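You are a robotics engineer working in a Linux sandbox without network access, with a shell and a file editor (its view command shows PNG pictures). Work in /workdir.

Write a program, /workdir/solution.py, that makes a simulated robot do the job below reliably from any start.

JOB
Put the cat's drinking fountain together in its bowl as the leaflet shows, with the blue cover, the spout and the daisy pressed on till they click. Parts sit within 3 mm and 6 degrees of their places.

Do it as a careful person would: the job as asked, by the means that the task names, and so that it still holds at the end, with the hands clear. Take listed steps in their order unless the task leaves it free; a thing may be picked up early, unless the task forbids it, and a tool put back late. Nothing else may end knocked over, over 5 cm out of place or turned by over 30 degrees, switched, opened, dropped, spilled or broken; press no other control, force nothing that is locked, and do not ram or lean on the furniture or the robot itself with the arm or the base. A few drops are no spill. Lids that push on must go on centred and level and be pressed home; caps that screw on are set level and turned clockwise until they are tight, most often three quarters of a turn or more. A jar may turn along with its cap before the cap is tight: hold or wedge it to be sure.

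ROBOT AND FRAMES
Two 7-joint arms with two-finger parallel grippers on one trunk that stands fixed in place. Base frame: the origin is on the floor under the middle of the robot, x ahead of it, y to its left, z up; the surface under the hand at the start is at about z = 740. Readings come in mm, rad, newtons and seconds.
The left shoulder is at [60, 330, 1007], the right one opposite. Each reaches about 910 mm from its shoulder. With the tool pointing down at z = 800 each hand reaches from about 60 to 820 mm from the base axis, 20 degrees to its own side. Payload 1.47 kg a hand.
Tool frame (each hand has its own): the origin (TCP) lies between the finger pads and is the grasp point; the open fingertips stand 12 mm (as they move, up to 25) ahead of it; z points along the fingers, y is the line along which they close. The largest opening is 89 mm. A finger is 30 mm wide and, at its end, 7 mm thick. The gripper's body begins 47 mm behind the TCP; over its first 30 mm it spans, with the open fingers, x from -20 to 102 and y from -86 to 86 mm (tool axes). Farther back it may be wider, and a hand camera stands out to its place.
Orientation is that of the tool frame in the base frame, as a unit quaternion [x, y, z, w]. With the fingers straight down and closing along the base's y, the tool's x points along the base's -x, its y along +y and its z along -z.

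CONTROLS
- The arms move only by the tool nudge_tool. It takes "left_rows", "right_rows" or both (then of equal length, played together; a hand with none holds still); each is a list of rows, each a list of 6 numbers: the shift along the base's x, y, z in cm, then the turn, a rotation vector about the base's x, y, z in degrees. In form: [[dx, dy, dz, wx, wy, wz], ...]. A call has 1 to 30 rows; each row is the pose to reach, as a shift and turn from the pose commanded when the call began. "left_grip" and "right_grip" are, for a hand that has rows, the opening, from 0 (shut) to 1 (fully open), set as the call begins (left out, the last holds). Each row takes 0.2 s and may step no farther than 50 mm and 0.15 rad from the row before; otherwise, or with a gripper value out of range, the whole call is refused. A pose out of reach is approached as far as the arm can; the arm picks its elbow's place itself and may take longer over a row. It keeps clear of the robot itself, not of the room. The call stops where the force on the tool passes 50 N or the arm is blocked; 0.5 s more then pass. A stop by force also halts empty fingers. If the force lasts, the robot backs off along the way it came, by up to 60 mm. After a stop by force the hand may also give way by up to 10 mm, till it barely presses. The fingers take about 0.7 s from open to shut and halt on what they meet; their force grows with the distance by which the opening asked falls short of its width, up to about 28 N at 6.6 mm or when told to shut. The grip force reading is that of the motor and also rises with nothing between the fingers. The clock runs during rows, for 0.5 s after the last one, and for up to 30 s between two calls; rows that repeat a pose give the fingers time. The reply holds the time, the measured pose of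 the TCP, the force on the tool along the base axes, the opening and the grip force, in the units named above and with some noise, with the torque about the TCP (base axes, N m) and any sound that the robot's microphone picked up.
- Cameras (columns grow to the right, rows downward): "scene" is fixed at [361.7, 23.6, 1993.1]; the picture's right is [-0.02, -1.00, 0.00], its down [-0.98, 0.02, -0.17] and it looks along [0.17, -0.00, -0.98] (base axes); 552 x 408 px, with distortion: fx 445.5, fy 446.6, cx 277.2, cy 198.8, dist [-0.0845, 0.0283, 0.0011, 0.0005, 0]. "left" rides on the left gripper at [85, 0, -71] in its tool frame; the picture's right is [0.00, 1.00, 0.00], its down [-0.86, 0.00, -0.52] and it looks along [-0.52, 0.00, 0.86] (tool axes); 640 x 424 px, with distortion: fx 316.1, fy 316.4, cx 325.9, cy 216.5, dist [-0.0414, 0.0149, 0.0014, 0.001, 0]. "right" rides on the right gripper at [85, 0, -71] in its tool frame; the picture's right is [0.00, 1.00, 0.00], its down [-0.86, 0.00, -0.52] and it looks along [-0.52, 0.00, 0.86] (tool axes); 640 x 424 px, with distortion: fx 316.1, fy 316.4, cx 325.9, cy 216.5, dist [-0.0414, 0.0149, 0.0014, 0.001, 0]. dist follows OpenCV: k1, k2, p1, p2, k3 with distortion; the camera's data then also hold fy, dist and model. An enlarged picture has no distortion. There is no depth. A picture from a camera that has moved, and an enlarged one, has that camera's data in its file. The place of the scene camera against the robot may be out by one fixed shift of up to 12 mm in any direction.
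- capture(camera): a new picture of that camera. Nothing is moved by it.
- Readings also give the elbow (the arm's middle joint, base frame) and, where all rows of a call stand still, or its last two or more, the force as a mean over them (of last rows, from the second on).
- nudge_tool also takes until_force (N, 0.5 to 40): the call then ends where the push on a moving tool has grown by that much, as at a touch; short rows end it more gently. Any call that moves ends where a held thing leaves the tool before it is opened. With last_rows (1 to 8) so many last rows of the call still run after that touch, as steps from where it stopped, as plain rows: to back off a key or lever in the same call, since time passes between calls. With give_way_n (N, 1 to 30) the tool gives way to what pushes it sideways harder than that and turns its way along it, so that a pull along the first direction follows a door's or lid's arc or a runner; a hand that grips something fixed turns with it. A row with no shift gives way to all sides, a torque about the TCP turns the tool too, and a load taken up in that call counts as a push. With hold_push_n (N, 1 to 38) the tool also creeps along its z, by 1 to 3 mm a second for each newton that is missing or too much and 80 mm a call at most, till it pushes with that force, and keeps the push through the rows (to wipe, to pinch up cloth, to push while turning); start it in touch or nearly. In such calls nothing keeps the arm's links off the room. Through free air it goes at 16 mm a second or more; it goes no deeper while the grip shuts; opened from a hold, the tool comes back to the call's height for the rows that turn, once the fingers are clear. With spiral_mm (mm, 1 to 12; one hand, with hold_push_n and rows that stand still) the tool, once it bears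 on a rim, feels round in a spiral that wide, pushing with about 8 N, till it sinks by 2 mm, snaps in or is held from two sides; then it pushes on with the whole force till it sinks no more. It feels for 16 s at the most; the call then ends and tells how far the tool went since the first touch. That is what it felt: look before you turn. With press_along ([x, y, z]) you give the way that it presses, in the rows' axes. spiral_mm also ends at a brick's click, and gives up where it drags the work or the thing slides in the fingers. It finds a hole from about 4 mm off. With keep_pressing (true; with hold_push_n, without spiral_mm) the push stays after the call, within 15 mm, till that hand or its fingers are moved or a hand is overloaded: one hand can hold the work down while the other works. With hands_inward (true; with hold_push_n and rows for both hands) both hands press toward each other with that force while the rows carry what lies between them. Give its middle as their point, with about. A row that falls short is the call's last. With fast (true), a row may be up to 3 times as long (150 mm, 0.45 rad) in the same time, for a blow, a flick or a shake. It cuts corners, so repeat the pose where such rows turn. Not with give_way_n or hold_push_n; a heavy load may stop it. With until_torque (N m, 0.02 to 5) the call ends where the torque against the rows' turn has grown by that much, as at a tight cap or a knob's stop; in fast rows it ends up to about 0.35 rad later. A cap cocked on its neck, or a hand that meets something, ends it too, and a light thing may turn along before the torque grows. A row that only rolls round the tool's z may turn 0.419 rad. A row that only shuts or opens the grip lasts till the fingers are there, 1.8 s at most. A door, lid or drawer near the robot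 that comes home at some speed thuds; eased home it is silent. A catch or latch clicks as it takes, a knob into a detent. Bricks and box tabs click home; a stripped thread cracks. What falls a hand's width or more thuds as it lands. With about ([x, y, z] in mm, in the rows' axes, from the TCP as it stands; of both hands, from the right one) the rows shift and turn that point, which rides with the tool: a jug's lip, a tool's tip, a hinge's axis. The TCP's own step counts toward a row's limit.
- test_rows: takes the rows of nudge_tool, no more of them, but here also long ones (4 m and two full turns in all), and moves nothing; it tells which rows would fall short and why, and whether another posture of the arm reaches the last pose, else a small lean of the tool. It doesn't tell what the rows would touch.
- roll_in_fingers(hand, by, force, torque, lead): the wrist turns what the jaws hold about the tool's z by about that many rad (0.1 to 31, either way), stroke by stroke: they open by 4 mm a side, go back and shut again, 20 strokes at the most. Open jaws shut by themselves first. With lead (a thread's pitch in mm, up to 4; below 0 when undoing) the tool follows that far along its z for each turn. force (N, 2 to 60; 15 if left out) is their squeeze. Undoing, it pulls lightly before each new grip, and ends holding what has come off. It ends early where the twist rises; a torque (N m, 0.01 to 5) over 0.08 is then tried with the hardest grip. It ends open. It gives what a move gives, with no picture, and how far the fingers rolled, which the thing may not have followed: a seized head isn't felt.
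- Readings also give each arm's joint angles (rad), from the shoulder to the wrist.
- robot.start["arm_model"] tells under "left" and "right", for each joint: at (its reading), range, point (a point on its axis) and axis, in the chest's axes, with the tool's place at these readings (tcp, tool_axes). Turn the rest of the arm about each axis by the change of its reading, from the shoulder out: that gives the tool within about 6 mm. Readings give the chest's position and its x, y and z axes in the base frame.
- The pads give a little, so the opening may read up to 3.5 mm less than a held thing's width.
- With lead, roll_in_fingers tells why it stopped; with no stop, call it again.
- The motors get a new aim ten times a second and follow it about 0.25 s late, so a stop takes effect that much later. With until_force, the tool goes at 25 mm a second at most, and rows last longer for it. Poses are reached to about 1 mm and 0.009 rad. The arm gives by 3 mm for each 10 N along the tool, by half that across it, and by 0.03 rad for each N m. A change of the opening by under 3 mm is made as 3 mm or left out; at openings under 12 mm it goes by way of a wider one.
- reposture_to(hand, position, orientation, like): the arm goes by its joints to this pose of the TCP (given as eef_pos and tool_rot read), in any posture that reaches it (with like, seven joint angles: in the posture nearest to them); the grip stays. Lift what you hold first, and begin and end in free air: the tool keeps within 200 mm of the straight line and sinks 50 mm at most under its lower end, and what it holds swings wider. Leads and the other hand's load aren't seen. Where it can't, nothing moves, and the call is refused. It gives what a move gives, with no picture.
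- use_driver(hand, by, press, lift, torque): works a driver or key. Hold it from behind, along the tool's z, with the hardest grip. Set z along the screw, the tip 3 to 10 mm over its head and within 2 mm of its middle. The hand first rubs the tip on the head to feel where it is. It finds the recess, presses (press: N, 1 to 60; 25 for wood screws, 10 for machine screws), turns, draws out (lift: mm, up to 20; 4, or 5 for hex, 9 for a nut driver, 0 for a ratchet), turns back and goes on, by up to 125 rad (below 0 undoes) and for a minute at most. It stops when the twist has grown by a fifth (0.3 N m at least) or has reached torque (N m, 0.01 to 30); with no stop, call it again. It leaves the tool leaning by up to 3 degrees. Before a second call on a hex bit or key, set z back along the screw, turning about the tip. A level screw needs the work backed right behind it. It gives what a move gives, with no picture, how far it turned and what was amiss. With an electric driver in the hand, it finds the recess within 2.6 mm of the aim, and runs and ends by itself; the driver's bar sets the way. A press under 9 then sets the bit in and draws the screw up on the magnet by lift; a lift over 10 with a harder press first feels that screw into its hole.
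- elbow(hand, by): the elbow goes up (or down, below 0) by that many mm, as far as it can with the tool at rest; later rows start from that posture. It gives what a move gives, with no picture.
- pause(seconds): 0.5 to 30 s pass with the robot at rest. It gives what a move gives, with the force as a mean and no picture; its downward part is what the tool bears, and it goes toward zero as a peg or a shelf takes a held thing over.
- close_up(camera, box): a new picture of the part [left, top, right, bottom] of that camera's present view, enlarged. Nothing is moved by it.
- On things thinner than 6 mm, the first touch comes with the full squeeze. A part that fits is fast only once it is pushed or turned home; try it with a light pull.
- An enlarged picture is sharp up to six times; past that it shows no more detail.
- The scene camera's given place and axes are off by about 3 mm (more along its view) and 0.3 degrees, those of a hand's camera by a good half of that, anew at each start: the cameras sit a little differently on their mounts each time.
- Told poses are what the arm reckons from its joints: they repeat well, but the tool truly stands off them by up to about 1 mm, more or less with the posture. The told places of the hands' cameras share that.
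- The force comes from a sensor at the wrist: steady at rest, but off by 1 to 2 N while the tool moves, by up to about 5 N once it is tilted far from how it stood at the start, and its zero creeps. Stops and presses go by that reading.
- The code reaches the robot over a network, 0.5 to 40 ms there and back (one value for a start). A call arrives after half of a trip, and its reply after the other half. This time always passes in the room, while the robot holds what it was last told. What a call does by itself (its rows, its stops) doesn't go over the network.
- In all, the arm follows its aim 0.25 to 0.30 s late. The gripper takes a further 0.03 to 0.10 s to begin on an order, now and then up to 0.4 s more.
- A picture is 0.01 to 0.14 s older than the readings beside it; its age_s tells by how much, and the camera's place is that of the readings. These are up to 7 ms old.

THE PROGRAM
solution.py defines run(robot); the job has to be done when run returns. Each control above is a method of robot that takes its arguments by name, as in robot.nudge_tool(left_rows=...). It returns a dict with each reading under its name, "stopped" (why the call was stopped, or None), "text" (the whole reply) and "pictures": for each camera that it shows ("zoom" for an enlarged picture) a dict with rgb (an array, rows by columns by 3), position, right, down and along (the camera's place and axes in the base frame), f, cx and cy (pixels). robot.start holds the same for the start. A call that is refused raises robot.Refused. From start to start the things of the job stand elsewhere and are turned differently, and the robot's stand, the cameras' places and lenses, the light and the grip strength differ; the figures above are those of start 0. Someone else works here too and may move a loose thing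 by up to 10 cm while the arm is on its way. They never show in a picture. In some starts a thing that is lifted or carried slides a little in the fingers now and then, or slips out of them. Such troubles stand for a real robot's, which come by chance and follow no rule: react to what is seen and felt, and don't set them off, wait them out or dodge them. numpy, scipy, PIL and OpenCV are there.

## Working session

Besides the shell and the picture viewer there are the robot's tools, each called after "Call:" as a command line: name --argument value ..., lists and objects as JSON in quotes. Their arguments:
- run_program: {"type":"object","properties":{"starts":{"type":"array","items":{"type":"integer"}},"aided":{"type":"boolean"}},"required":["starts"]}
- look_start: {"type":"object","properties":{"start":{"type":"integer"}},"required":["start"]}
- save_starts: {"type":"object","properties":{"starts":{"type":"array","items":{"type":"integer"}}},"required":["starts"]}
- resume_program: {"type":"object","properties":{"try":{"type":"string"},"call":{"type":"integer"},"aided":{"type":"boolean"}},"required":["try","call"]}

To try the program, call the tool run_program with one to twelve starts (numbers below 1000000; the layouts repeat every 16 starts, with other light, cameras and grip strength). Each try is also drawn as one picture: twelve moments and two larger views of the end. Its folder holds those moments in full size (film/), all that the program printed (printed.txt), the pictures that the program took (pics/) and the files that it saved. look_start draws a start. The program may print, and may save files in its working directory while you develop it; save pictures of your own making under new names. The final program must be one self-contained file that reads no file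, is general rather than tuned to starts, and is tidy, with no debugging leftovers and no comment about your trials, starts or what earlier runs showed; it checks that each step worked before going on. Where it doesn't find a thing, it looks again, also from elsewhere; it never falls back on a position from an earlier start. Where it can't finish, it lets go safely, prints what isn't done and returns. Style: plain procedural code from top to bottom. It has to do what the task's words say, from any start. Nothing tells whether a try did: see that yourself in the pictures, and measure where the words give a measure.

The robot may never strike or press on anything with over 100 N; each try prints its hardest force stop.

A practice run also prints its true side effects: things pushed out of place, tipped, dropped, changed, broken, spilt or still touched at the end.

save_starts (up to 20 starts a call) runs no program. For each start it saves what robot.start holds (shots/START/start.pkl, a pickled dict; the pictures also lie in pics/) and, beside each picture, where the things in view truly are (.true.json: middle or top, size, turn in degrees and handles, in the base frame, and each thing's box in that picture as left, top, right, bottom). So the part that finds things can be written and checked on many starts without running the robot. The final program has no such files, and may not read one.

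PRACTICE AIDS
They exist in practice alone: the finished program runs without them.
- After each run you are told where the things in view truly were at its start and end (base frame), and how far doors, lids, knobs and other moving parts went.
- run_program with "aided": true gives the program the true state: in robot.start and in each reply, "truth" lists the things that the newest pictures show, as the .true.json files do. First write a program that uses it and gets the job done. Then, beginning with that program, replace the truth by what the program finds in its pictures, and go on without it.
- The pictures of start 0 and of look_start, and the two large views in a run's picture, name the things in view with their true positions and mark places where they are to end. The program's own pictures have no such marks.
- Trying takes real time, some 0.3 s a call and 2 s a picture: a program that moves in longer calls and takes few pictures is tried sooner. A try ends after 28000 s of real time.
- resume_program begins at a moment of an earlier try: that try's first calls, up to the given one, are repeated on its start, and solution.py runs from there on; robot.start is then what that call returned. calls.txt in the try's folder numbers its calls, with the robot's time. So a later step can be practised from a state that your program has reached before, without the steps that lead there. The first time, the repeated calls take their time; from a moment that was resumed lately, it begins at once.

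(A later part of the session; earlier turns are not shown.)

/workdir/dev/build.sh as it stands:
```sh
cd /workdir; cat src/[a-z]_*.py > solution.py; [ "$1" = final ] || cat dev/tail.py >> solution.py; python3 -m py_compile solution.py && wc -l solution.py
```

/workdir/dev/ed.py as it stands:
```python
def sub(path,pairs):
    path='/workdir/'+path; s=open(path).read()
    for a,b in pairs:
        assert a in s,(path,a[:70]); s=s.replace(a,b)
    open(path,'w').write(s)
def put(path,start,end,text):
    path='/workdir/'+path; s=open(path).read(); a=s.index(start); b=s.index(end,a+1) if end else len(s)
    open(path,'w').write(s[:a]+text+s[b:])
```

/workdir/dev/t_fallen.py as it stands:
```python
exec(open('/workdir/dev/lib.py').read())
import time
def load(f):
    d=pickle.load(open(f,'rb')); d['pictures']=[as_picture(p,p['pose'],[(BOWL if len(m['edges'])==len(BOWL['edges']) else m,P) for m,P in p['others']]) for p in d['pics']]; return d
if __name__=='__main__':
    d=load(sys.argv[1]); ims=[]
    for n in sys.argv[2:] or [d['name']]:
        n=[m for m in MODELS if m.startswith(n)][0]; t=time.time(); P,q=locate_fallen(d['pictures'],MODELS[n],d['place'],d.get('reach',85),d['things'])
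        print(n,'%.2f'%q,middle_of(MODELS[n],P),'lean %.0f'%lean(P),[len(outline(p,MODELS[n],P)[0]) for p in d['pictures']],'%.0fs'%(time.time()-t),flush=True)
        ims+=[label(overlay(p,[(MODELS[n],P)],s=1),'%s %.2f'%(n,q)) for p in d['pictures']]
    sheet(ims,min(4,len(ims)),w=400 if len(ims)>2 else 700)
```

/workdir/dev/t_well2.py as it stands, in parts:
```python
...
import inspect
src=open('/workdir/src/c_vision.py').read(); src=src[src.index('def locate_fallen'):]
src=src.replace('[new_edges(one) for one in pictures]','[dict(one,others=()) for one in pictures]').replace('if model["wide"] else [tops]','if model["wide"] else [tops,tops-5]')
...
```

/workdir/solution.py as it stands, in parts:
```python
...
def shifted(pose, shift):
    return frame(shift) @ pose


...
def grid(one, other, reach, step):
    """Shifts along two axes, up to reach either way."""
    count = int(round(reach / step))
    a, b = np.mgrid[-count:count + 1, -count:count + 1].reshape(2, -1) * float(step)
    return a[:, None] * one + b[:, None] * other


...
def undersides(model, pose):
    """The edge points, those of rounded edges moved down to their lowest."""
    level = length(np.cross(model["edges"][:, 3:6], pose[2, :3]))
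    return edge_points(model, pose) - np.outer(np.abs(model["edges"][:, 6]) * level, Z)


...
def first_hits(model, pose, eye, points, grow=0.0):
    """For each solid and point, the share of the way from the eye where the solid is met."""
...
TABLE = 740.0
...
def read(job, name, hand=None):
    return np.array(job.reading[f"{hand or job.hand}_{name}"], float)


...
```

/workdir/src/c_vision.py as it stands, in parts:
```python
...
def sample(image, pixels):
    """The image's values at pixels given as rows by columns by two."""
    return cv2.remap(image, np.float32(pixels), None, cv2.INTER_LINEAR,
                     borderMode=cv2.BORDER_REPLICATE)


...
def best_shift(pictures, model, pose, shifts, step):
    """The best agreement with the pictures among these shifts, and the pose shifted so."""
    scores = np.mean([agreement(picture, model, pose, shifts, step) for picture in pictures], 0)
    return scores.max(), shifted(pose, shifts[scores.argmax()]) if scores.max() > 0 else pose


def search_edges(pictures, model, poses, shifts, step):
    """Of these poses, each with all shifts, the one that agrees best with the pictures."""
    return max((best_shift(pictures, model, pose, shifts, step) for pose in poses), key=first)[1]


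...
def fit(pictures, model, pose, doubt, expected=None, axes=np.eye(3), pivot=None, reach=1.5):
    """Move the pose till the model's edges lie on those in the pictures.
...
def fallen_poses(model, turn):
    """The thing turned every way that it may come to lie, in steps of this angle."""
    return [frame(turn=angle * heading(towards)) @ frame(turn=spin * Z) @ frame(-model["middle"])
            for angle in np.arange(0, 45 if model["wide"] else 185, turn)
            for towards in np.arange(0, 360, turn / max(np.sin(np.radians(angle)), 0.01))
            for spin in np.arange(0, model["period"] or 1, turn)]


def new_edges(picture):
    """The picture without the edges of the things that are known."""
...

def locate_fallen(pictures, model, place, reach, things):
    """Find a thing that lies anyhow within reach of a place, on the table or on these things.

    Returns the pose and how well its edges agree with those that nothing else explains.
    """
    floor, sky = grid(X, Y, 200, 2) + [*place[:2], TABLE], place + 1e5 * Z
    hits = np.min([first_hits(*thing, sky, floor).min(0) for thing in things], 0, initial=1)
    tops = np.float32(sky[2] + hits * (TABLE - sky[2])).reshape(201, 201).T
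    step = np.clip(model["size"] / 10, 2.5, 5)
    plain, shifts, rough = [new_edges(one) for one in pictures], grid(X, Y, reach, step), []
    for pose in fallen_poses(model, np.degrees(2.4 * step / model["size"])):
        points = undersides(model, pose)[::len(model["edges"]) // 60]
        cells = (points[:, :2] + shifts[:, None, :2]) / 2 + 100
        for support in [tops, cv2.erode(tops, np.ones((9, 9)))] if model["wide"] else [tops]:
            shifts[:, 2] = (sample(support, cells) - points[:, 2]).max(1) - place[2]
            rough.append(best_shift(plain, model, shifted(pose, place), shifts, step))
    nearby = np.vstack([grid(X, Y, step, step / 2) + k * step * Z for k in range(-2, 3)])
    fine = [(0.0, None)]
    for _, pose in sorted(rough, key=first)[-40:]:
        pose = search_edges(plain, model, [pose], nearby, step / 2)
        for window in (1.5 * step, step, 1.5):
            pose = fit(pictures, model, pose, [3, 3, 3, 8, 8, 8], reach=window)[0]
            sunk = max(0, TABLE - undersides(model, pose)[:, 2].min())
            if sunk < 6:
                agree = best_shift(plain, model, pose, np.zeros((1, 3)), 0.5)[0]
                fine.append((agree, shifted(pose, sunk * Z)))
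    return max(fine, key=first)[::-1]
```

```bash
cd /workdir; cat > /tmp/e.py <<'E'
exec(open('/workdir/dev/ed.py').read())
put('src/c_vision.py','def locate_fallen',None,'''def locate_fallen(pictures, model, place, reach, things):
    """Find a thing that lies anyhow within reach of a place, on the table or on these things.

    Returns the pose and how well its edges agree with those that nothing else explains.
    A small reach is that round a seat: there all edges count, and the thing may have sunk in.
    """
    floor, sky, close = grid(X, Y, 200, 2) + [*place[:2], TABLE], place + 1e5 * Z, reach < 40
    hits = np.min([first_hits(*thing, sky, floor).min(0) for thing in things], 0, initial=1)
    tops = np.float32(sky[2] + hits * (TABLE - sky[2])).reshape(201, 201).T
    supports = [tops] + [tops - 5] * close + [cv2.erode(tops, np.ones((9, 9)))] * int(model["wide"])
    plain = [dict(one, others=()) if close else new_edges(one) for one in pictures]
    step = np.clip(model["size"] / 10, 2.5, 5)
    shifts, rough = grid(X, Y, reach, step), []
    for pose in fallen_poses(model, np.degrees(2.4 * step / model["size"])):
        points = undersides(model, pose)[::len(model["edges"]) // 60]
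        cells = (points[:, :2] + shifts[:, None, :2]) / 2 + 100
        for support in supports:
            shifts[:, 2] = (sample(support, cells) - points[:, 2]).max(1) - place[2]
            rough.append(best_shift(plain, model, shifted(pose, place), shifts, step))
    nearby = np.vstack([grid(X, Y, step, step / 2) + k * step * Z for k in range(-2, 3)])
    fine = [(0.0, None)]
    for _, pose in sorted(rough, key=first)[-40:]:
        pose = search_edges(plain, model, [pose], nearby, step / 2)
        for window in (1.5 * step, step, 1.5):
            pose, share = fit(pictures, model, pose, [3, 3, 3, 8, 8, 8], reach=window)
            sunk = max(0, TABLE - undersides(model, pose)[:, 2].min())
            if sunk < 6:
                agree = best_shift(plain, model, pose, np.zeros((1, 3)), 0.5)[0]
                score = (agree + share) / 2 - 0.12 if close else agree
                fine.append((score, shifted(pose, sunk * Z)))
    return max(fine, key=first)[::-1]
''')
E
python3 /tmp/e.py; python3 dev/t_fallen.py runs/058_start5024/fallen003.pkl rotor cover; python3 dev/t_fallen.py runs/031_start110/fallen243.pkl; sh dev/build.sh final; awk 'length>100' solution.py; python3 -c "import solution"; cp -r src keep/src_059
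```

```text
rotor 0.67 [623.82   0.73 782.12] lean 51 [135, 141] 13s
cover 0.45 [628.65  -0.69 775.92] lean 154 [94, 84] 12s
daisy 0.86 [828.96 165.22 754.86] lean 44 [300, 278] 99s
1783 solution.py
```

Call:
run_program --starts '[6000,6001,6002,6003,6004,6005,6006,6007,6008,6009,6010,6011]'

```text
start 6000: the program ran to its end; ended at 862 s after 491 calls; force stops 0; side effects: none; picture: runs/059_start6000/film.png
truly, at the start (base frame, mm): cordless pump motor middle [555.0, 206.0, 756.0], turned 174.0 degrees; pump rotor middle [425.0, -96.0, 753.0], turned -178.0 degrees; foam ring middle [462.0, 99.0, 749.0], turned -107.0 degrees; filter tray middle [768.0, 250.0, 753.0], turned 12.0 degrees; carbon filter middle [575.0, 386.0, 752.0], turned 163.0 degrees; carbon filter middle [486.0, -357.0, 752.0], turned -124.0 degrees; drinking dish middle [839.0, -380.0, 748.0], turned 30.0 degrees; rotor cover middle [490.0, -96.0, 753.0], turned 33.0 degrees; riser spout middle [569.0, -146.0, 779.0], turned -101.0 degrees; plastic daisy middle [836.0, -29.0, 754.0], turned 122.0 degrees; fountain bowl middle [630.0, 0.0, 785.0], turned -90.0 degrees
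truly, at the end (base frame, mm): cordless pump motor middle [631.0, 1.0, 764.0], turned -90.0 degrees; pump rotor middle [631.0, 0.0, 775.0], turned -145.0 degrees; foam ring middle [631.0, 2.0, 787.0], turned -104.0 degrees; filter tray middle [630.0, -1.0, 813.0], turned 90.0 degrees; carbon filter middle [630.0, 41.0, 815.0], turned 90.0 degrees; drinking dish middle [630.0, 1.0, 838.0], turned 90.0 degrees; rotor cover middle [631.0, 1.0, 792.0], turned 20.0 degrees; riser spout middle [631.0, 1.0, 832.0], turned -83.0 degrees; plastic daisy middle [631.0, 1.0, 875.0], turned 91.0 degrees
The fountain is together.

start 6001: the program ran to its end; ended at 871 s after 492 calls; force stops 0; side effects: none; picture: runs/059_start6001/film.png
truly, at the start (base frame, mm): cordless pump motor middle [435.0, -12.0, 756.0], turned -124.0 degrees; pump rotor middle [570.0, 207.0, 753.0], turned -173.0 degrees; foam ring middle [465.0, -128.0, 749.0], turned 32.0 degrees; filter tray middle [732.0, 308.0, 753.0], turned -95.0 degrees; carbon filter middle [368.0, 253.0, 752.0], turned -97.0 degrees; carbon filter middle [506.0, -360.0, 752.0], turned 146.0 degrees; drinking dish middle [752.0, -349.0, 748.0], turned 91.0 degrees; rotor cover middle [814.0, -72.0, 753.0], turned -102.0 degrees; riser spout middle [751.0, -51.0, 779.0], turned -56.0 degrees; plastic daisy middle [707.0, 162.0, 754.0], turned -147.0 degrees; fountain bowl middle [630.0, 0.0, 785.0], turned -90.0 degrees
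truly, at the end (base frame, mm): cordless pump motor middle [629.0, 0.0, 764.0], turned -90.0 degrees; pump rotor middle [628.0, 1.0, 775.0], turned 146.0 degrees; foam ring middle [628.0, 0.0, 787.0], turned 16.0 degrees; filter tray middle [630.0, -1.0, 813.0], turned -90.0 degrees; carbon filter middle [630.0, 41.0, 815.0], turned 90.0 degrees; carbon filter middle [630.0, -44.0, 815.0], turned -90.0 degrees; drinking dish middle [629.0, -1.0, 838.0], turned 107.0 degrees; rotor cover middle [629.0, 0.0, 792.0], turned -75.0 degrees; riser spout middle [629.0, 0.0, 832.0], turned -11.0 degrees; plastic daisy middle [629.0, 0.0, 875.0], turned -151.0 degrees
Setback: the second filter is no longer where it was.
The fountain is together.

start 6002: the program ran to its end; ended at 848 s after 466 calls; force stops 0; side effects: none; picture: runs/059_start6002/film.png
truly, at the start (base frame, mm): cordless pump motor middle [478.0, -19.0, 756.0], turned -91.0 degrees; pump rotor middle [800.0, 94.0, 753.0], turned -105.0 degrees; foam ring middle [486.0, -134.0, 749.0], turned 83.0 degrees; filter tray middle [795.0, 249.0, 753.0], turned -12.0 degrees; carbon filter middle [534.0, 219.0, 752.0], turned -46.0 degrees; carbon filter middle [398.0, -314.0, 752.0], turned -95.0 degrees; drinking dish middle [701.0, -494.0, 748.0], turned -106.0 degrees; rotor cover middle [769.0, 14.0, 753.0], turned -177.0 degrees; riser spout middle [540.0, -222.0, 779.0], turned -115.0 degrees; plastic daisy middle [619.0, -284.0, 754.0], turned 73.0 degrees; fountain bowl middle [630.0, -50.0, 785.0], turned -90.0 degrees
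truly, at the end (base frame, mm): pump rotor middle [630.0, -51.0, 775.0], turned -89.0 degrees; filter tray middle [630.0, -51.0, 813.0], turned -89.0 degrees; carbon filter middle [630.0, -9.0, 815.0], turned 91.0 degrees; drinking dish middle [631.0, -51.0, 838.0], turned -74.0 degrees; rotor cover middle [630.0, -50.0, 792.0], turned 152.0 degrees; plastic daisy middle [630.0, -50.0, 875.0], turned 90.0 degrees
The fountain is together.

start 6003: the program ran to its end; ended at 842 s after 479 calls; force stops 0; side effects: none; picture: runs/059_start6003/film.png
truly, at the start (base frame, mm): cordless pump motor middle [724.0, 83.0, 756.0], turned 92.0 degrees; pump rotor middle [582.0, 83.0, 753.0], turned -11.0 degrees; foam ring middle [451.0, 99.0, 749.0], turned -78.0 degrees; filter tray middle [846.0, 248.0, 753.0], turned -95.0 degrees; carbon filter middle [498.0, 232.0, 752.0], turned 93.0 degrees; carbon filter middle [387.0, -248.0, 752.0], turned -104.0 degrees; drinking dish middle [740.0, -508.0, 748.0], turned 83.0 degrees; rotor cover middle [473.0, -122.0, 753.0], turned -15.0 degrees; riser spout middle [657.0, -228.0, 779.0], turned -115.0 degrees; plastic daisy middle [774.0, -64.0, 754.0], turned 112.0 degrees; fountain bowl middle [630.0, -100.0, 785.0], turned -90.0 degrees
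truly, at the end (base frame, mm): cordless pump motor middle [630.0, -101.0, 764.0], turned 90.0 degrees; pump rotor middle [631.0, -100.0, 775.0], turned -34.0 degrees; foam ring middle [631.0, -101.0, 787.0], turned -122.0 degrees; filter tray middle [631.0, -101.0, 813.0], turned -90.0 degrees; carbon filter middle [631.0, -59.0, 815.0], turned 90.0 degrees; carbon filter middle [631.0, -143.0, 815.0], turned -89.0 degrees; drinking dish middle [630.0, -100.0, 838.0], turned 113.0 degrees; rotor cover middle [630.0, -101.0, 792.0], turned -30.0 degrees; riser spout middle [630.0, -101.0, 832.0], turned -40.0 degrees; plastic daisy middle [630.0, -101.0, 875.0], turned 90.0 degrees
Setback: the first filter slipped out of the fingers.
The fountain is together.

start 6004: the program ran to its end; ended at 769 s after 445 calls; force stops 0; side effects: none; picture: runs/059_start6004/film.png
truly, at the start (base frame, mm): cordless pump motor middle [734.0, 254.0, 756.0], turned 92.0 degrees; pump rotor middle [409.0, 125.0, 753.0], turned -124.0 degrees; foam ring middle [374.0, -136.0, 749.0], turned 86.0 degrees; filter tray middle [735.0, 455.0, 753.0], turned -118.0 degrees; carbon filter middle [520.0, 307.0, 752.0], turned 153.0 degrees; carbon filter middle [473.0, -307.0, 752.0], turned 60.0 degrees; drinking dish middle [769.0, -248.0, 748.0], turned 64.0 degrees; rotor cover middle [470.0, 121.0, 753.0], turned -130.0 degrees; riser spout middle [568.0, -74.0, 779.0], turned -117.0 degrees; plastic daisy middle [435.0, -28.0, 754.0], turned -57.0 degrees; fountain bowl middle [630.0, 100.0, 785.0], turned -90.0 degrees
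truly, at the end (base frame, mm): cordless pump motor middle [629.0, 100.0, 764.0], turned 90.0 degrees; pump rotor middle [628.0, 100.0, 775.0], turned -147.0 degrees; foam ring middle [628.0, 101.0, 787.0], turned 147.0 degrees; filter tray middle [629.0, 100.0, 813.0], turned -88.0 degrees; carbon filter middle [628.0, 142.0, 815.0], turned 92.0 degrees; drinking dish middle [629.0, 100.0, 838.0], turned 96.0 degrees; rotor cover middle [629.0, 100.0, 792.0], turned -130.0 degrees; riser spout middle [629.0, 100.0, 832.0], turned -108.0 degrees; plastic daisy middle [629.0, 100.0, 875.0], turned -29.0 degrees
The fountain is together.

start 6005: the program ran to its end; ended at 841 s after 477 calls; force stops 0; side effects: none; picture: runs/059_start6005/film.png
truly, at the start (base frame, mm): cordless pump motor middle [609.0, 270.0, 756.0], turned -58.0 degrees; pump rotor middle [777.0, 176.0, 753.0], turned -129.0 degrees; foam ring middle [462.0, 102.0, 749.0], turned 110.0 degrees; filter tray middle [749.0, 473.0, 753.0], turned 1.0 degrees; carbon filter middle [407.0, 215.0, 752.0], turned -84.0 degrees; carbon filter middle [572.0, -231.0, 752.0], turned 22.0 degrees; drinking dish middle [788.0, -247.0, 748.0], turned 17.0 degrees; rotor cover middle [565.0, 456.0, 753.0], turned -37.0 degrees; riser spout middle [556.0, -38.0, 779.0], turned -101.0 degrees; plastic daisy middle [431.0, -55.0, 754.0], turned 44.0 degrees; fountain bowl middle [630.0, 100.0, 785.0], turned -90.0 degrees
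truly, at the end (base frame, mm): cordless pump motor middle [629.0, 100.0, 764.0], turned -90.0 degrees; pump rotor middle [630.0, 100.0, 775.0], turned -148.0 degrees; foam ring middle [628.0, 100.0, 787.0], turned 155.0 degrees; filter tray middle [630.0, 100.0, 813.0], turned -90.0 degrees; carbon filter middle [630.0, 58.0, 815.0], turned -90.0 degrees; carbon filter middle [629.0, 143.0, 815.0], turned 90.0 degrees; drinking dish middle [629.0, 100.0, 838.0], turned 49.0 degrees; rotor cover middle [629.0, 100.0, 792.0], turned -65.0 degrees; riser spout middle [629.0, 100.0, 832.0], turned -96.0 degrees; plastic daisy middle [629.0, 100.0, 875.0], turned 90.0 degrees
Setback: the motor slipped out of the fingers.
The fountain is together.

start 6006: the program ran to its end; ended at 795 s after 472 calls; force stops 0; side effects: none; picture: runs/059_start6006/film.png
truly, at the start (base frame, mm): cordless pump motor middle [721.0, 116.0, 756.0], turned 43.0 degrees; pump rotor middle [546.0, 85.0, 753.0], turned -147.0 degrees; foam ring middle [811.0, -45.0, 749.0], turned -117.0 degrees; filter tray middle [768.0, 337.0, 753.0], turned 115.0 degrees; carbon filter middle [433.0, -10.0, 752.0], turned 173.0 degrees; carbon filter middle [527.0, -347.0, 752.0], turned -28.0 degrees; drinking dish middle [745.0, -379.0, 748.0], turned 61.0 degrees; rotor cover middle [476.0, 342.0, 753.0], turned -38.0 degrees; riser spout middle [594.0, -195.0, 779.0], turned -65.0 degrees; plastic daisy middle [464.0, -206.0, 754.0], turned 109.0 degrees; fountain bowl middle [630.0, -50.0, 785.0], turned -90.0 degrees
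truly, at the end (base frame, mm): cordless pump motor middle [630.0, -50.0, 764.0], turned 90.0 degrees; pump rotor middle [630.0, -50.0, 775.0], turned -147.0 degrees; foam ring middle [630.0, -50.0, 787.0], turned -103.0 degrees; filter tray middle [630.0, -50.0, 813.0], turned 91.0 degrees; carbon filter middle [630.0, -92.0, 815.0], turned -89.0 degrees; carbon filter middle [629.0, -9.0, 815.0], turned 91.0 degrees; drinking dish middle [630.0, -51.0, 838.0], turned 92.0 degrees; rotor cover middle [630.0, -50.0, 792.0], turned -67.0 degrees; riser spout middle [630.0, -50.0, 832.0], turned -49.0 degrees; plastic daisy middle [630.0, -50.0, 875.0], turned 91.0 degrees
Setback: the foam ring is no longer where it was.
The fountain is together.

start 6007: the program ran to its end; ended at 777 s after 456 calls; force stops 0; side effects: none; picture: runs/059_start6007/film.png
truly, at the start (base frame, mm): cordless pump motor middle [439.0, -53.0, 756.0], turned 65.0 degrees; pump rotor middle [474.0, 113.0, 753.0], turned -163.0 degrees; foam ring middle [648.0, -221.0, 749.0], turned -171.0 degrees; filter tray middle [741.0, 196.0, 753.0], turned 0.0 degrees; carbon filter middle [512.0, 343.0, 752.0], turned -177.0 degrees; carbon filter middle [449.0, -173.0, 752.0], turned 69.0 degrees; drinking dish middle [751.0, -398.0, 748.0], turned -102.0 degrees; rotor cover middle [597.0, 248.0, 753.0], turned 172.0 degrees; riser spout middle [754.0, -62.0, 779.0], turned -67.0 degrees; plastic daisy middle [816.0, -75.0, 754.0], turned -10.0 degrees; fountain bowl middle [630.0, 0.0, 785.0], turned -90.0 degrees
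truly, at the end (base frame, mm): cordless pump motor middle [630.0, 0.0, 764.0], turned 90.0 degrees; pump rotor middle [630.0, 0.0, 775.0], turned -148.0 degrees; foam ring middle [631.0, 0.0, 787.0], turned 173.0 degrees; filter tray middle [631.0, -1.0, 813.0], turned 91.0 degrees; carbon filter middle [630.0, 42.0, 815.0], turned 91.0 degrees; carbon filter middle [632.0, -42.0, 815.0], turned -89.0 degrees; drinking dish middle [630.0, -1.0, 838.0], turned -71.0 degrees; rotor cover middle [630.0, 0.0, 792.0], turned 158.0 degrees; riser spout middle [630.0, 0.0, 832.0], turned -21.0 degrees; plastic daisy middle [630.0, 0.0, 875.0], turned -29.0 degrees
The fountain is together.

start 6008: the program ran to its end; ended at 910 s after 491 calls; force stops 0; side effects: none; picture: runs/059_start6008/film.png
truly, at the start (base frame, mm): cordless pump motor middle [622.0, 360.0, 756.0], turned -98.0 degrees; pump rotor middle [525.0, -115.0, 753.0], turned -63.0 degrees; foam ring middle [543.0, -199.0, 749.0], turned 171.0 degrees; filter tray middle [795.0, 262.0, 753.0], turned 93.0 degrees; carbon filter middle [457.0, 39.0, 752.0], turned -180.0 degrees; carbon filter middle [461.0, -357.0, 752.0], turned -167.0 degrees; drinking dish middle [710.0, -440.0, 748.0], turned -121.0 degrees; rotor cover middle [591.0, 194.0, 753.0], turned -27.0 degrees; riser spout middle [721.0, -191.0, 779.0], turned -60.0 degrees; plastic daisy middle [824.0, -59.0, 754.0], turned -113.0 degrees; fountain bowl middle [680.0, -50.0, 785.0], turned -90.0 degrees
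truly, at the end (base frame, mm): cordless pump motor middle [681.0, -51.0, 764.0], turned -90.0 degrees; pump rotor middle [680.0, -51.0, 775.0], turned -36.0 degrees; foam ring middle [680.0, -51.0, 787.0], turned 157.0 degrees; filter tray middle [681.0, -51.0, 813.0], turned 91.0 degrees; carbon filter middle [681.0, -92.0, 815.0], turned -89.0 degrees; carbon filter middle [681.0, -8.0, 815.0], turned 91.0 degrees; drinking dish middle [681.0, -52.0, 838.0], turned -75.0 degrees; rotor cover middle [681.0, -51.0, 792.0], turned -41.0 degrees; riser spout middle [681.0, -51.0, 832.0], turned -44.0 degrees; plastic daisy middle [681.0, -51.0, 875.0], turned -148.0 degrees
Setback: the cover is no longer where it was.
The fountain is together.

start 6009: the program ran to its end; ended at 810 s after 458 calls; force stops 0; side effects: none; picture: runs/059_start6009/film.png
truly, at the start (base frame, mm): cordless pump motor middle [716.0, 192.0, 756.0], turned -54.0 degrees; pump rotor middle [481.0, 356.0, 753.0], turned 164.0 degrees; foam ring middle [823.0, -106.0, 749.0], turned -103.0 degrees; filter tray middle [808.0, 339.0, 753.0], turned 83.0 degrees; carbon filter middle [440.0, 69.0, 752.0], turned 169.0 degrees; carbon filter middle [490.0, -274.0, 752.0], turned -50.0 degrees; drinking dish middle [733.0, -278.0, 748.0], turned 78.0 degrees; rotor cover middle [486.0, 217.0, 753.0], turned 37.0 degrees; riser spout middle [638.0, -131.0, 779.0], turned -66.0 degrees; plastic daisy middle [565.0, -91.0, 754.0], turned 177.0 degrees; fountain bowl middle [630.0, 50.0, 785.0], turned -90.0 degrees
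truly, at the end (base frame, mm): cordless pump motor middle [631.0, 51.0, 764.0], turned -90.0 degrees; pump rotor middle [630.0, 50.0, 775.0], turned 147.0 degrees; filter tray middle [631.0, 50.0, 813.0], turned 90.0 degrees; carbon filter middle [632.0, 91.0, 815.0], turned 90.0 degrees; carbon filter middle [632.0, 8.0, 815.0], turned -90.0 degrees; drinking dish middle [630.0, 52.0, 838.0], turned 109.0 degrees; rotor cover middle [631.0, 51.0, 792.0], turned 23.0 degrees; riser spout middle [631.0, 51.0, 832.0], turned -51.0 degrees; plastic daisy middle [631.0, 51.0, 875.0], turned -89.0 degrees
The fountain is together.

start 6010: the program ran to its end; ended at 808 s after 456 calls; force stops 0; side effects: none; picture: runs/059_start6010/film.png
truly, at the start (base frame, mm): cordless pump motor middle [364.0, 338.0, 756.0], turned 150.0 degrees; pump rotor middle [460.0, 135.0, 753.0], turned -130.0 degrees; foam ring middle [477.0, 45.0, 749.0], turned 62.0 degrees; filter tray middle [733.0, 398.0, 753.0], turned 36.0 degrees; carbon filter middle [512.0, 386.0, 752.0], turned 30.0 degrees; carbon filter middle [443.0, -281.0, 752.0], turned -170.0 degrees; drinking dish middle [695.0, -283.0, 748.0], turned -167.0 degrees; rotor cover middle [842.0, 82.0, 753.0], turned -58.0 degrees; riser spout middle [767.0, 2.0, 779.0], turned -96.0 degrees; plastic daisy middle [578.0, -86.0, 754.0], turned -166.0 degrees; fountain bowl middle [630.0, 100.0, 785.0], turned -90.0 degrees
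truly, at the end (base frame, mm): cordless pump motor middle [630.0, 100.0, 764.0], turned 90.0 degrees; pump rotor middle [631.0, 99.0, 775.0], turned -150.0 degrees; foam ring middle [630.0, 100.0, 787.0], turned 92.0 degrees; filter tray middle [630.0, 100.0, 813.0], turned 90.0 degrees; carbon filter middle [630.0, 142.0, 815.0], turned 91.0 degrees; drinking dish middle [630.0, 99.0, 838.0], turned -122.0 degrees; rotor cover middle [630.0, 100.0, 792.0], turned -58.0 degrees; riser spout middle [630.0, 100.0, 832.0], turned -95.0 degrees; plastic daisy middle [630.0, 100.0, 875.0], turned -149.0 degrees
The fountain is together.

start 6011: the program ran to its end; ended at 830 s after 462 calls; force stops 0; side effects: none; picture: runs/059_start6011/film.png
truly, at the start (base frame, mm): cordless pump motor middle [534.0, -140.0, 756.0], turned 12.0 degrees; pump rotor middle [669.0, 163.0, 753.0], turned 146.0 degrees; foam ring middle [442.0, 38.0, 749.0], turned 179.0 degrees; filter tray middle [743.0, 326.0, 753.0], turned 96.0 degrees; carbon filter middle [534.0, 424.0, 752.0], turned -50.0 degrees; carbon filter middle [522.0, -313.0, 752.0], turned -115.0 degrees; drinking dish middle [865.0, -377.0, 748.0], turned 172.0 degrees; rotor cover middle [543.0, 130.0, 753.0], turned 174.0 degrees; riser spout middle [684.0, -168.0, 779.0], turned -110.0 degrees; plastic daisy middle [770.0, 88.0, 754.0], turned 169.0 degrees; fountain bowl middle [630.0, 0.0, 785.0], turned -90.0 degrees
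truly, at the end (base frame, mm): cordless pump motor middle [630.0, 0.0, 764.0], turned 90.0 degrees; pump rotor middle [630.0, 1.0, 775.0], turned 89.0 degrees; foam ring middle [629.0, 0.0, 787.0], turned 134.0 degrees; filter tray middle [629.0, 0.0, 813.0], turned 91.0 degrees; carbon filter middle [629.0, 42.0, 815.0], turned 90.0 degrees; carbon filter middle [630.0, -42.0, 815.0], turned -90.0 degrees; drinking dish middle [630.0, 0.0, 838.0], turned 173.0 degrees; rotor cover middle [630.0, 0.0, 792.0], turned 113.0 degrees; riser spout middle [630.0, 0.0, 832.0], turned -80.0 degrees; plastic daisy middle [630.0, 0.0, 875.0], turned -150.0 degrees
The fountain is together.
```

```bash
cd /workdir; cmp solution.py runs/059_start6011/solution.py && echo same; cp solution.py keep/solution_059.py; cat dev/hidden.py; python3 dev/hidden.py 059_start6000 059_start6002 059_start6004 059_start6009 059_start6010
```

```text
same
import cv2,numpy as np,glob,json,sys
BY=[0,0,-50,-100,100,100,-50,0,-50,50,100,0,100,-100,50,0]
rows=[]
for run in sys.argv[1:]:
    k=int(run.split('start')[1])%16; b=np.array([680 if k==8 else 630,BY[k],820.]); A=[]
    for f in sorted(glob.glob(f'runs/{run}/pics/*_zoom.json')):
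        d=json.load(open(f)); v=b-np.array(d['position']); z=v@d['along']
        if not 100<z<500: continue
        u=np.array([v@d['right'],v@d['down']])/z*d['f']+[d['cx'],d['cy']]; r=90*d['f']/z
        if abs(u[0]-320)<90 and abs(u[1]-212)<90 and 120<r<230:
            im=cv2.imread(f[:-4]+'png'); m=np.zeros(im.shape[:2],np.uint8); cv2.circle(m,(int(u[0]),int(u[1])),int(.75*r),1,-1)
            p=im[m>0].astype(float); A.append((f,im,np.mean(p[:,0]>1.25*p[:,2]),np.mean(p.max(1)<0.45*np.median(im[m==0].max(1)))))
    bowl=[a for a in A if a[2]>0.35][-1]; later=[a for a in A if a[0]>bowl[0]]; filt=max(later,key=lambda a:a[3])
    last=cv2.imread(sorted(glob.glob(f'runs/{run}/pics/*_zoom.png'))[-1])
    col=[cv2.resize(i,(310,205),interpolation=cv2.INTER_AREA) for i in (bowl[1],filt[1],last)]
    cv2.putText(col[0],run[-4:],(2,18),0,0.6,(0,255,0),2); rows.append(np.vstack(col))
cv2.imwrite('/tmp/m.png',np.hstack(rows))
```

View /tmp/m.png

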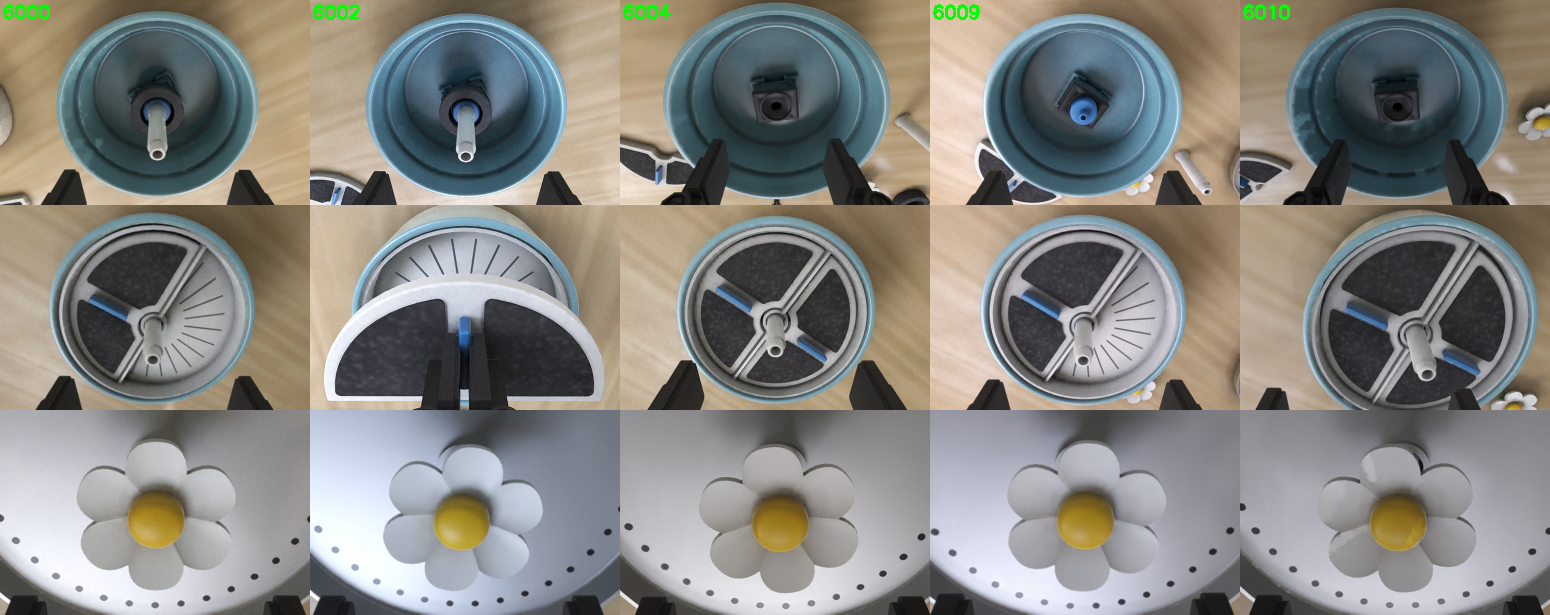

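```bash
cd /workdir && cmp solution.py keep/solution_059.py && echo same && wc -l solution.py && python3 -m py_compile solution.py && echo compiled; ls -d */ | tail -30; cat dev/sheet.py
```

```text
same
1783 solution.py
compiled
__pycache__/
dev/
keep/
pics/
runs/
shots/
src/
start0/
import cv2,numpy as np,glob,sys
run,a,b=sys.argv[1],int(sys.argv[2]),int(sys.argv[3]); cols=int((sys.argv[4:] or [8])[0]); w=1560//cols; h=w*424//640
fs=[f for f in sorted(glob.glob(f'/workdir/runs/{run}/pics/*_zoom.png')) if a<=int(f.split('/')[-1].split('_')[0])<=b]; ims=[]
for f in fs:
    i=cv2.resize(cv2.imread(f),(w,h),interpolation=cv2.INTER_AREA); i=np.uint8(255*(i/255.)**0.8); cv2.putText(i,f.split('/')[-1].split('_')[0],(2,14),0,0.5,(0,255,0),1); ims.append(i)
while len(ims)%cols: ims.append(0*ims[0])
cv2.imwrite('/tmp/m.png',np.vstack([np.hstack(ims[k:k+cols]) for k in range(0,len(ims),cols)])); print(len(fs))
```

```bash
cd /workdir && for s in 6000 6002 6009; do d=$(find . -maxdepth 3 -type d -name "059_start$s" | head -1); echo "== $d"; cat $d/printed.txt | tail -60; ls $d/pics | grep png | tr '\n' ' '; echo; done
```

```text
== ./runs/059_start6000
The fountain is together.
000_left.png 000_right.png 000_scene.png 005_zoom.png 012_zoom.png 018_zoom.png 019_zoom.png 022_zoom.png 023_zoom.png 027_zoom.png 028_zoom.png 031_zoom.png 032_zoom.png 038_zoom.png 039_zoom.png 042_zoom.png 043_zoom.png 047_zoom.png 048_zoom.png 051_zoom.png 052_zoom.png 056_zoom.png 062_zoom.png 066_zoom.png 071_zoom.png 078_zoom.png 082_zoom.png 084_zoom.png 091_zoom.png 100_zoom.png 102_zoom.png 106_zoom.png 110_zoom.png 121_zoom.png 124_zoom.png 126_zoom.png 133_zoom.png 135_zoom.png 145_zoom.png 147_zoom.png 151_zoom.png 155_zoom.png 163_zoom.png 166_zoom.png 169_zoom.png 175_zoom.png 177_zoom.png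 188_zoom.png 190_zoom.png 208_zoom.png 212_zoom.png 222_zoom.png 225_zoom.png 227_zoom.png 233_zoom.png 235_zoom.png 246_zoom.png 248_zoom.png 252_zoom.png 255_zoom.png 260_zoom.png 266_zoom.png 269_zoom.png 272_zoom.png 276_zoom.png 278_zoom.png 289_zoom.png 291_zoom.png 310_zoom.png 313_zoom.png 318_zoom.png 326_zoom.png 330_zoom.png 335_zoom.png 337_zoom.png 341_zoom.png 343_zoom.png 356_zoom.png 358_zoom.png 361_zoom.png 366_zoom.png 373_zoom.png 376_zoom.png 378_zoom.png 385_zoom.png 387_zoom.png 398_zoom.png 400_zoom.png 405_zoom.png 408_zoom.png 412_zoom.png 418_zoom.png 422_zoom.png 424_zoom.png 428_zoom.png 430_zoom.png 441_zoom.png 443_zoom.png 447_zoom.png 451_zoom.png 457_zoom.png 460_zoom.png 465_zoom.png 471_zoom.png 473_zoom.png 482_zoom.png 484_zoom.png 488_zoom.png 492_zoom.png 500_zoom.png 503_zoom.png 507_zoom.png 519_zoom.png 
== ./runs/059_start6002
The fountain is together.
000_left.png 000_right.png 000_scene.png 005_zoom.png 012_zoom.png 015_zoom.png 016_zoom.png 017_zoom.png 018_zoom.png 019_zoom.png 020_zoom.png 024_zoom.png 028_zoom.png 033_zoom.png 041_zoom.png 045_zoom.png 047_zoom.png 051_zoom.png 063_zoom.png 065_zoom.png 071_zoom.png 074_zoom.png 079_zoom.png 087_zoom.png 090_zoom.png 093_zoom.png 097_zoom.png 099_zoom.png 111_zoom.png 113_zoom.png 117_zoom.png 122_zoom.png 132_zoom.png 136_zoom.png 138_zoom.png 141_zoom.png 143_zoom.png 155_zoom.png 157_zoom.png 181_zoom.png 184_zoom.png 188_zoom.png 196_zoom.png 199_zoom.png 201_zoom.png 208_zoom.png 210_zoom.png 218_zoom.png 220_zoom.png 223_zoom.png 227_zoom.png 237_zoom.png 241_zoom.png 243_zoom.png 247_zoom.png 249_zoom.png 260_zoom.png 262_zoom.png 280_zoom.png 285_zoom.png 291_zoom.png 301_zoom.png 304_zoom.png 309_zoom.png 316_zoom.png 320_zoom.png 323_zoom.png 325_zoom.png 329_zoom.png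 331_zoom.png 344_zoom.png 346_zoom.png 349_zoom.png 353_zoom.png 360_zoom.png 364_zoom.png 366_zoom.png 370_zoom.png 372_zoom.png 384_zoom.png 386_zoom.png 390_zoom.png 393_zoom.png 398_zoom.png 404_zoom.png 407_zoom.png 409_zoom.png 412_zoom.png 414_zoom.png 426_zoom.png 428_zoom.png 431_zoom.png 435_zoom.png 442_zoom.png 445_zoom.png 449_zoom.png 453_zoom.png 456_zoom.png 467_zoom.png 469_zoom.png 472_zoom.png 476_zoom.png 483_zoom.png 486_zoom.png 488_zoom.png 492_zoom.png 494_zoom.png 503_zoom.png 
== ./runs/059_start6009
The fountain is together.
000_left.png 000_right.png 000_scene.png 005_zoom.png 012_zoom.png 015_zoom.png 016_zoom.png 017_zoom.png 018_zoom.png 019_zoom.png 020_zoom.png 024_zoom.png 028_zoom.png 033_zoom.png 044_zoom.png 048_zoom.png 050_zoom.png 056_zoom.png 068_zoom.png 070_zoom.png 074_zoom.png 079_zoom.png 088_zoom.png 092_zoom.png 094_zoom.png 099_zoom.png 101_zoom.png 112_zoom.png 115_zoom.png 118_zoom.png 123_zoom.png 132_zoom.png 136_zoom.png 138_zoom.png 141_zoom.png 143_zoom.png 155_zoom.png 157_zoom.png 180_zoom.png 183_zoom.png 188_zoom.png 195_zoom.png 199_zoom.png 201_zoom.png 207_zoom.png 209_zoom.png 219_zoom.png 221_zoom.png 224_zoom.png 228_zoom.png 236_zoom.png 239_zoom.png 241_zoom.png 246_zoom.png 248_zoom.png 261_zoom.png 263_zoom.png 285_zoom.png 289_zoom.png 296_zoom.png 299_zoom.png 302_zoom.png 304_zoom.png 309_zoom.png 311_zoom.png 321_zoom.png 323_zoom.png 326_zoom.png 330_zoom.png 340_zoom.png 343_zoom.png 345_zoom.png 349_zoom.png 351_zoom.png 363_zoom.png 365_zoom.png 369_zoom.png 373_zoom.png 377_zoom.png 385_zoom.png 389_zoom.png 391_zoom.png 395_zoom.png 397_zoom.png 408_zoom.png 410_zoom.png 414_zoom.png 418_zoom.png 424_zoom.png 427_zoom.png 431_zoom.png 435_zoom.png 437_zoom.png 448_zoom.png 450_zoom.png 455_zoom.png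 458_zoom.png 462_zoom.png 468_zoom.png 472_zoom.png 474_zoom.png 478_zoom.png 480_zoom.png 489_zoom.png 
```

```bash
cd /workdir && python3 dev/sheet.py 059_start6000 420 519 6 && cp /tmp/m.png /tmp/a.png; python3 dev/sheet.py 059_start6002 400 503 6 && cp /tmp/m.png /tmp/b.png; python3 dev/sheet.py 059_start6009 130 245 6 && cp /tmp/m.png /tmp/c.png
```

```text
21
24
22
```

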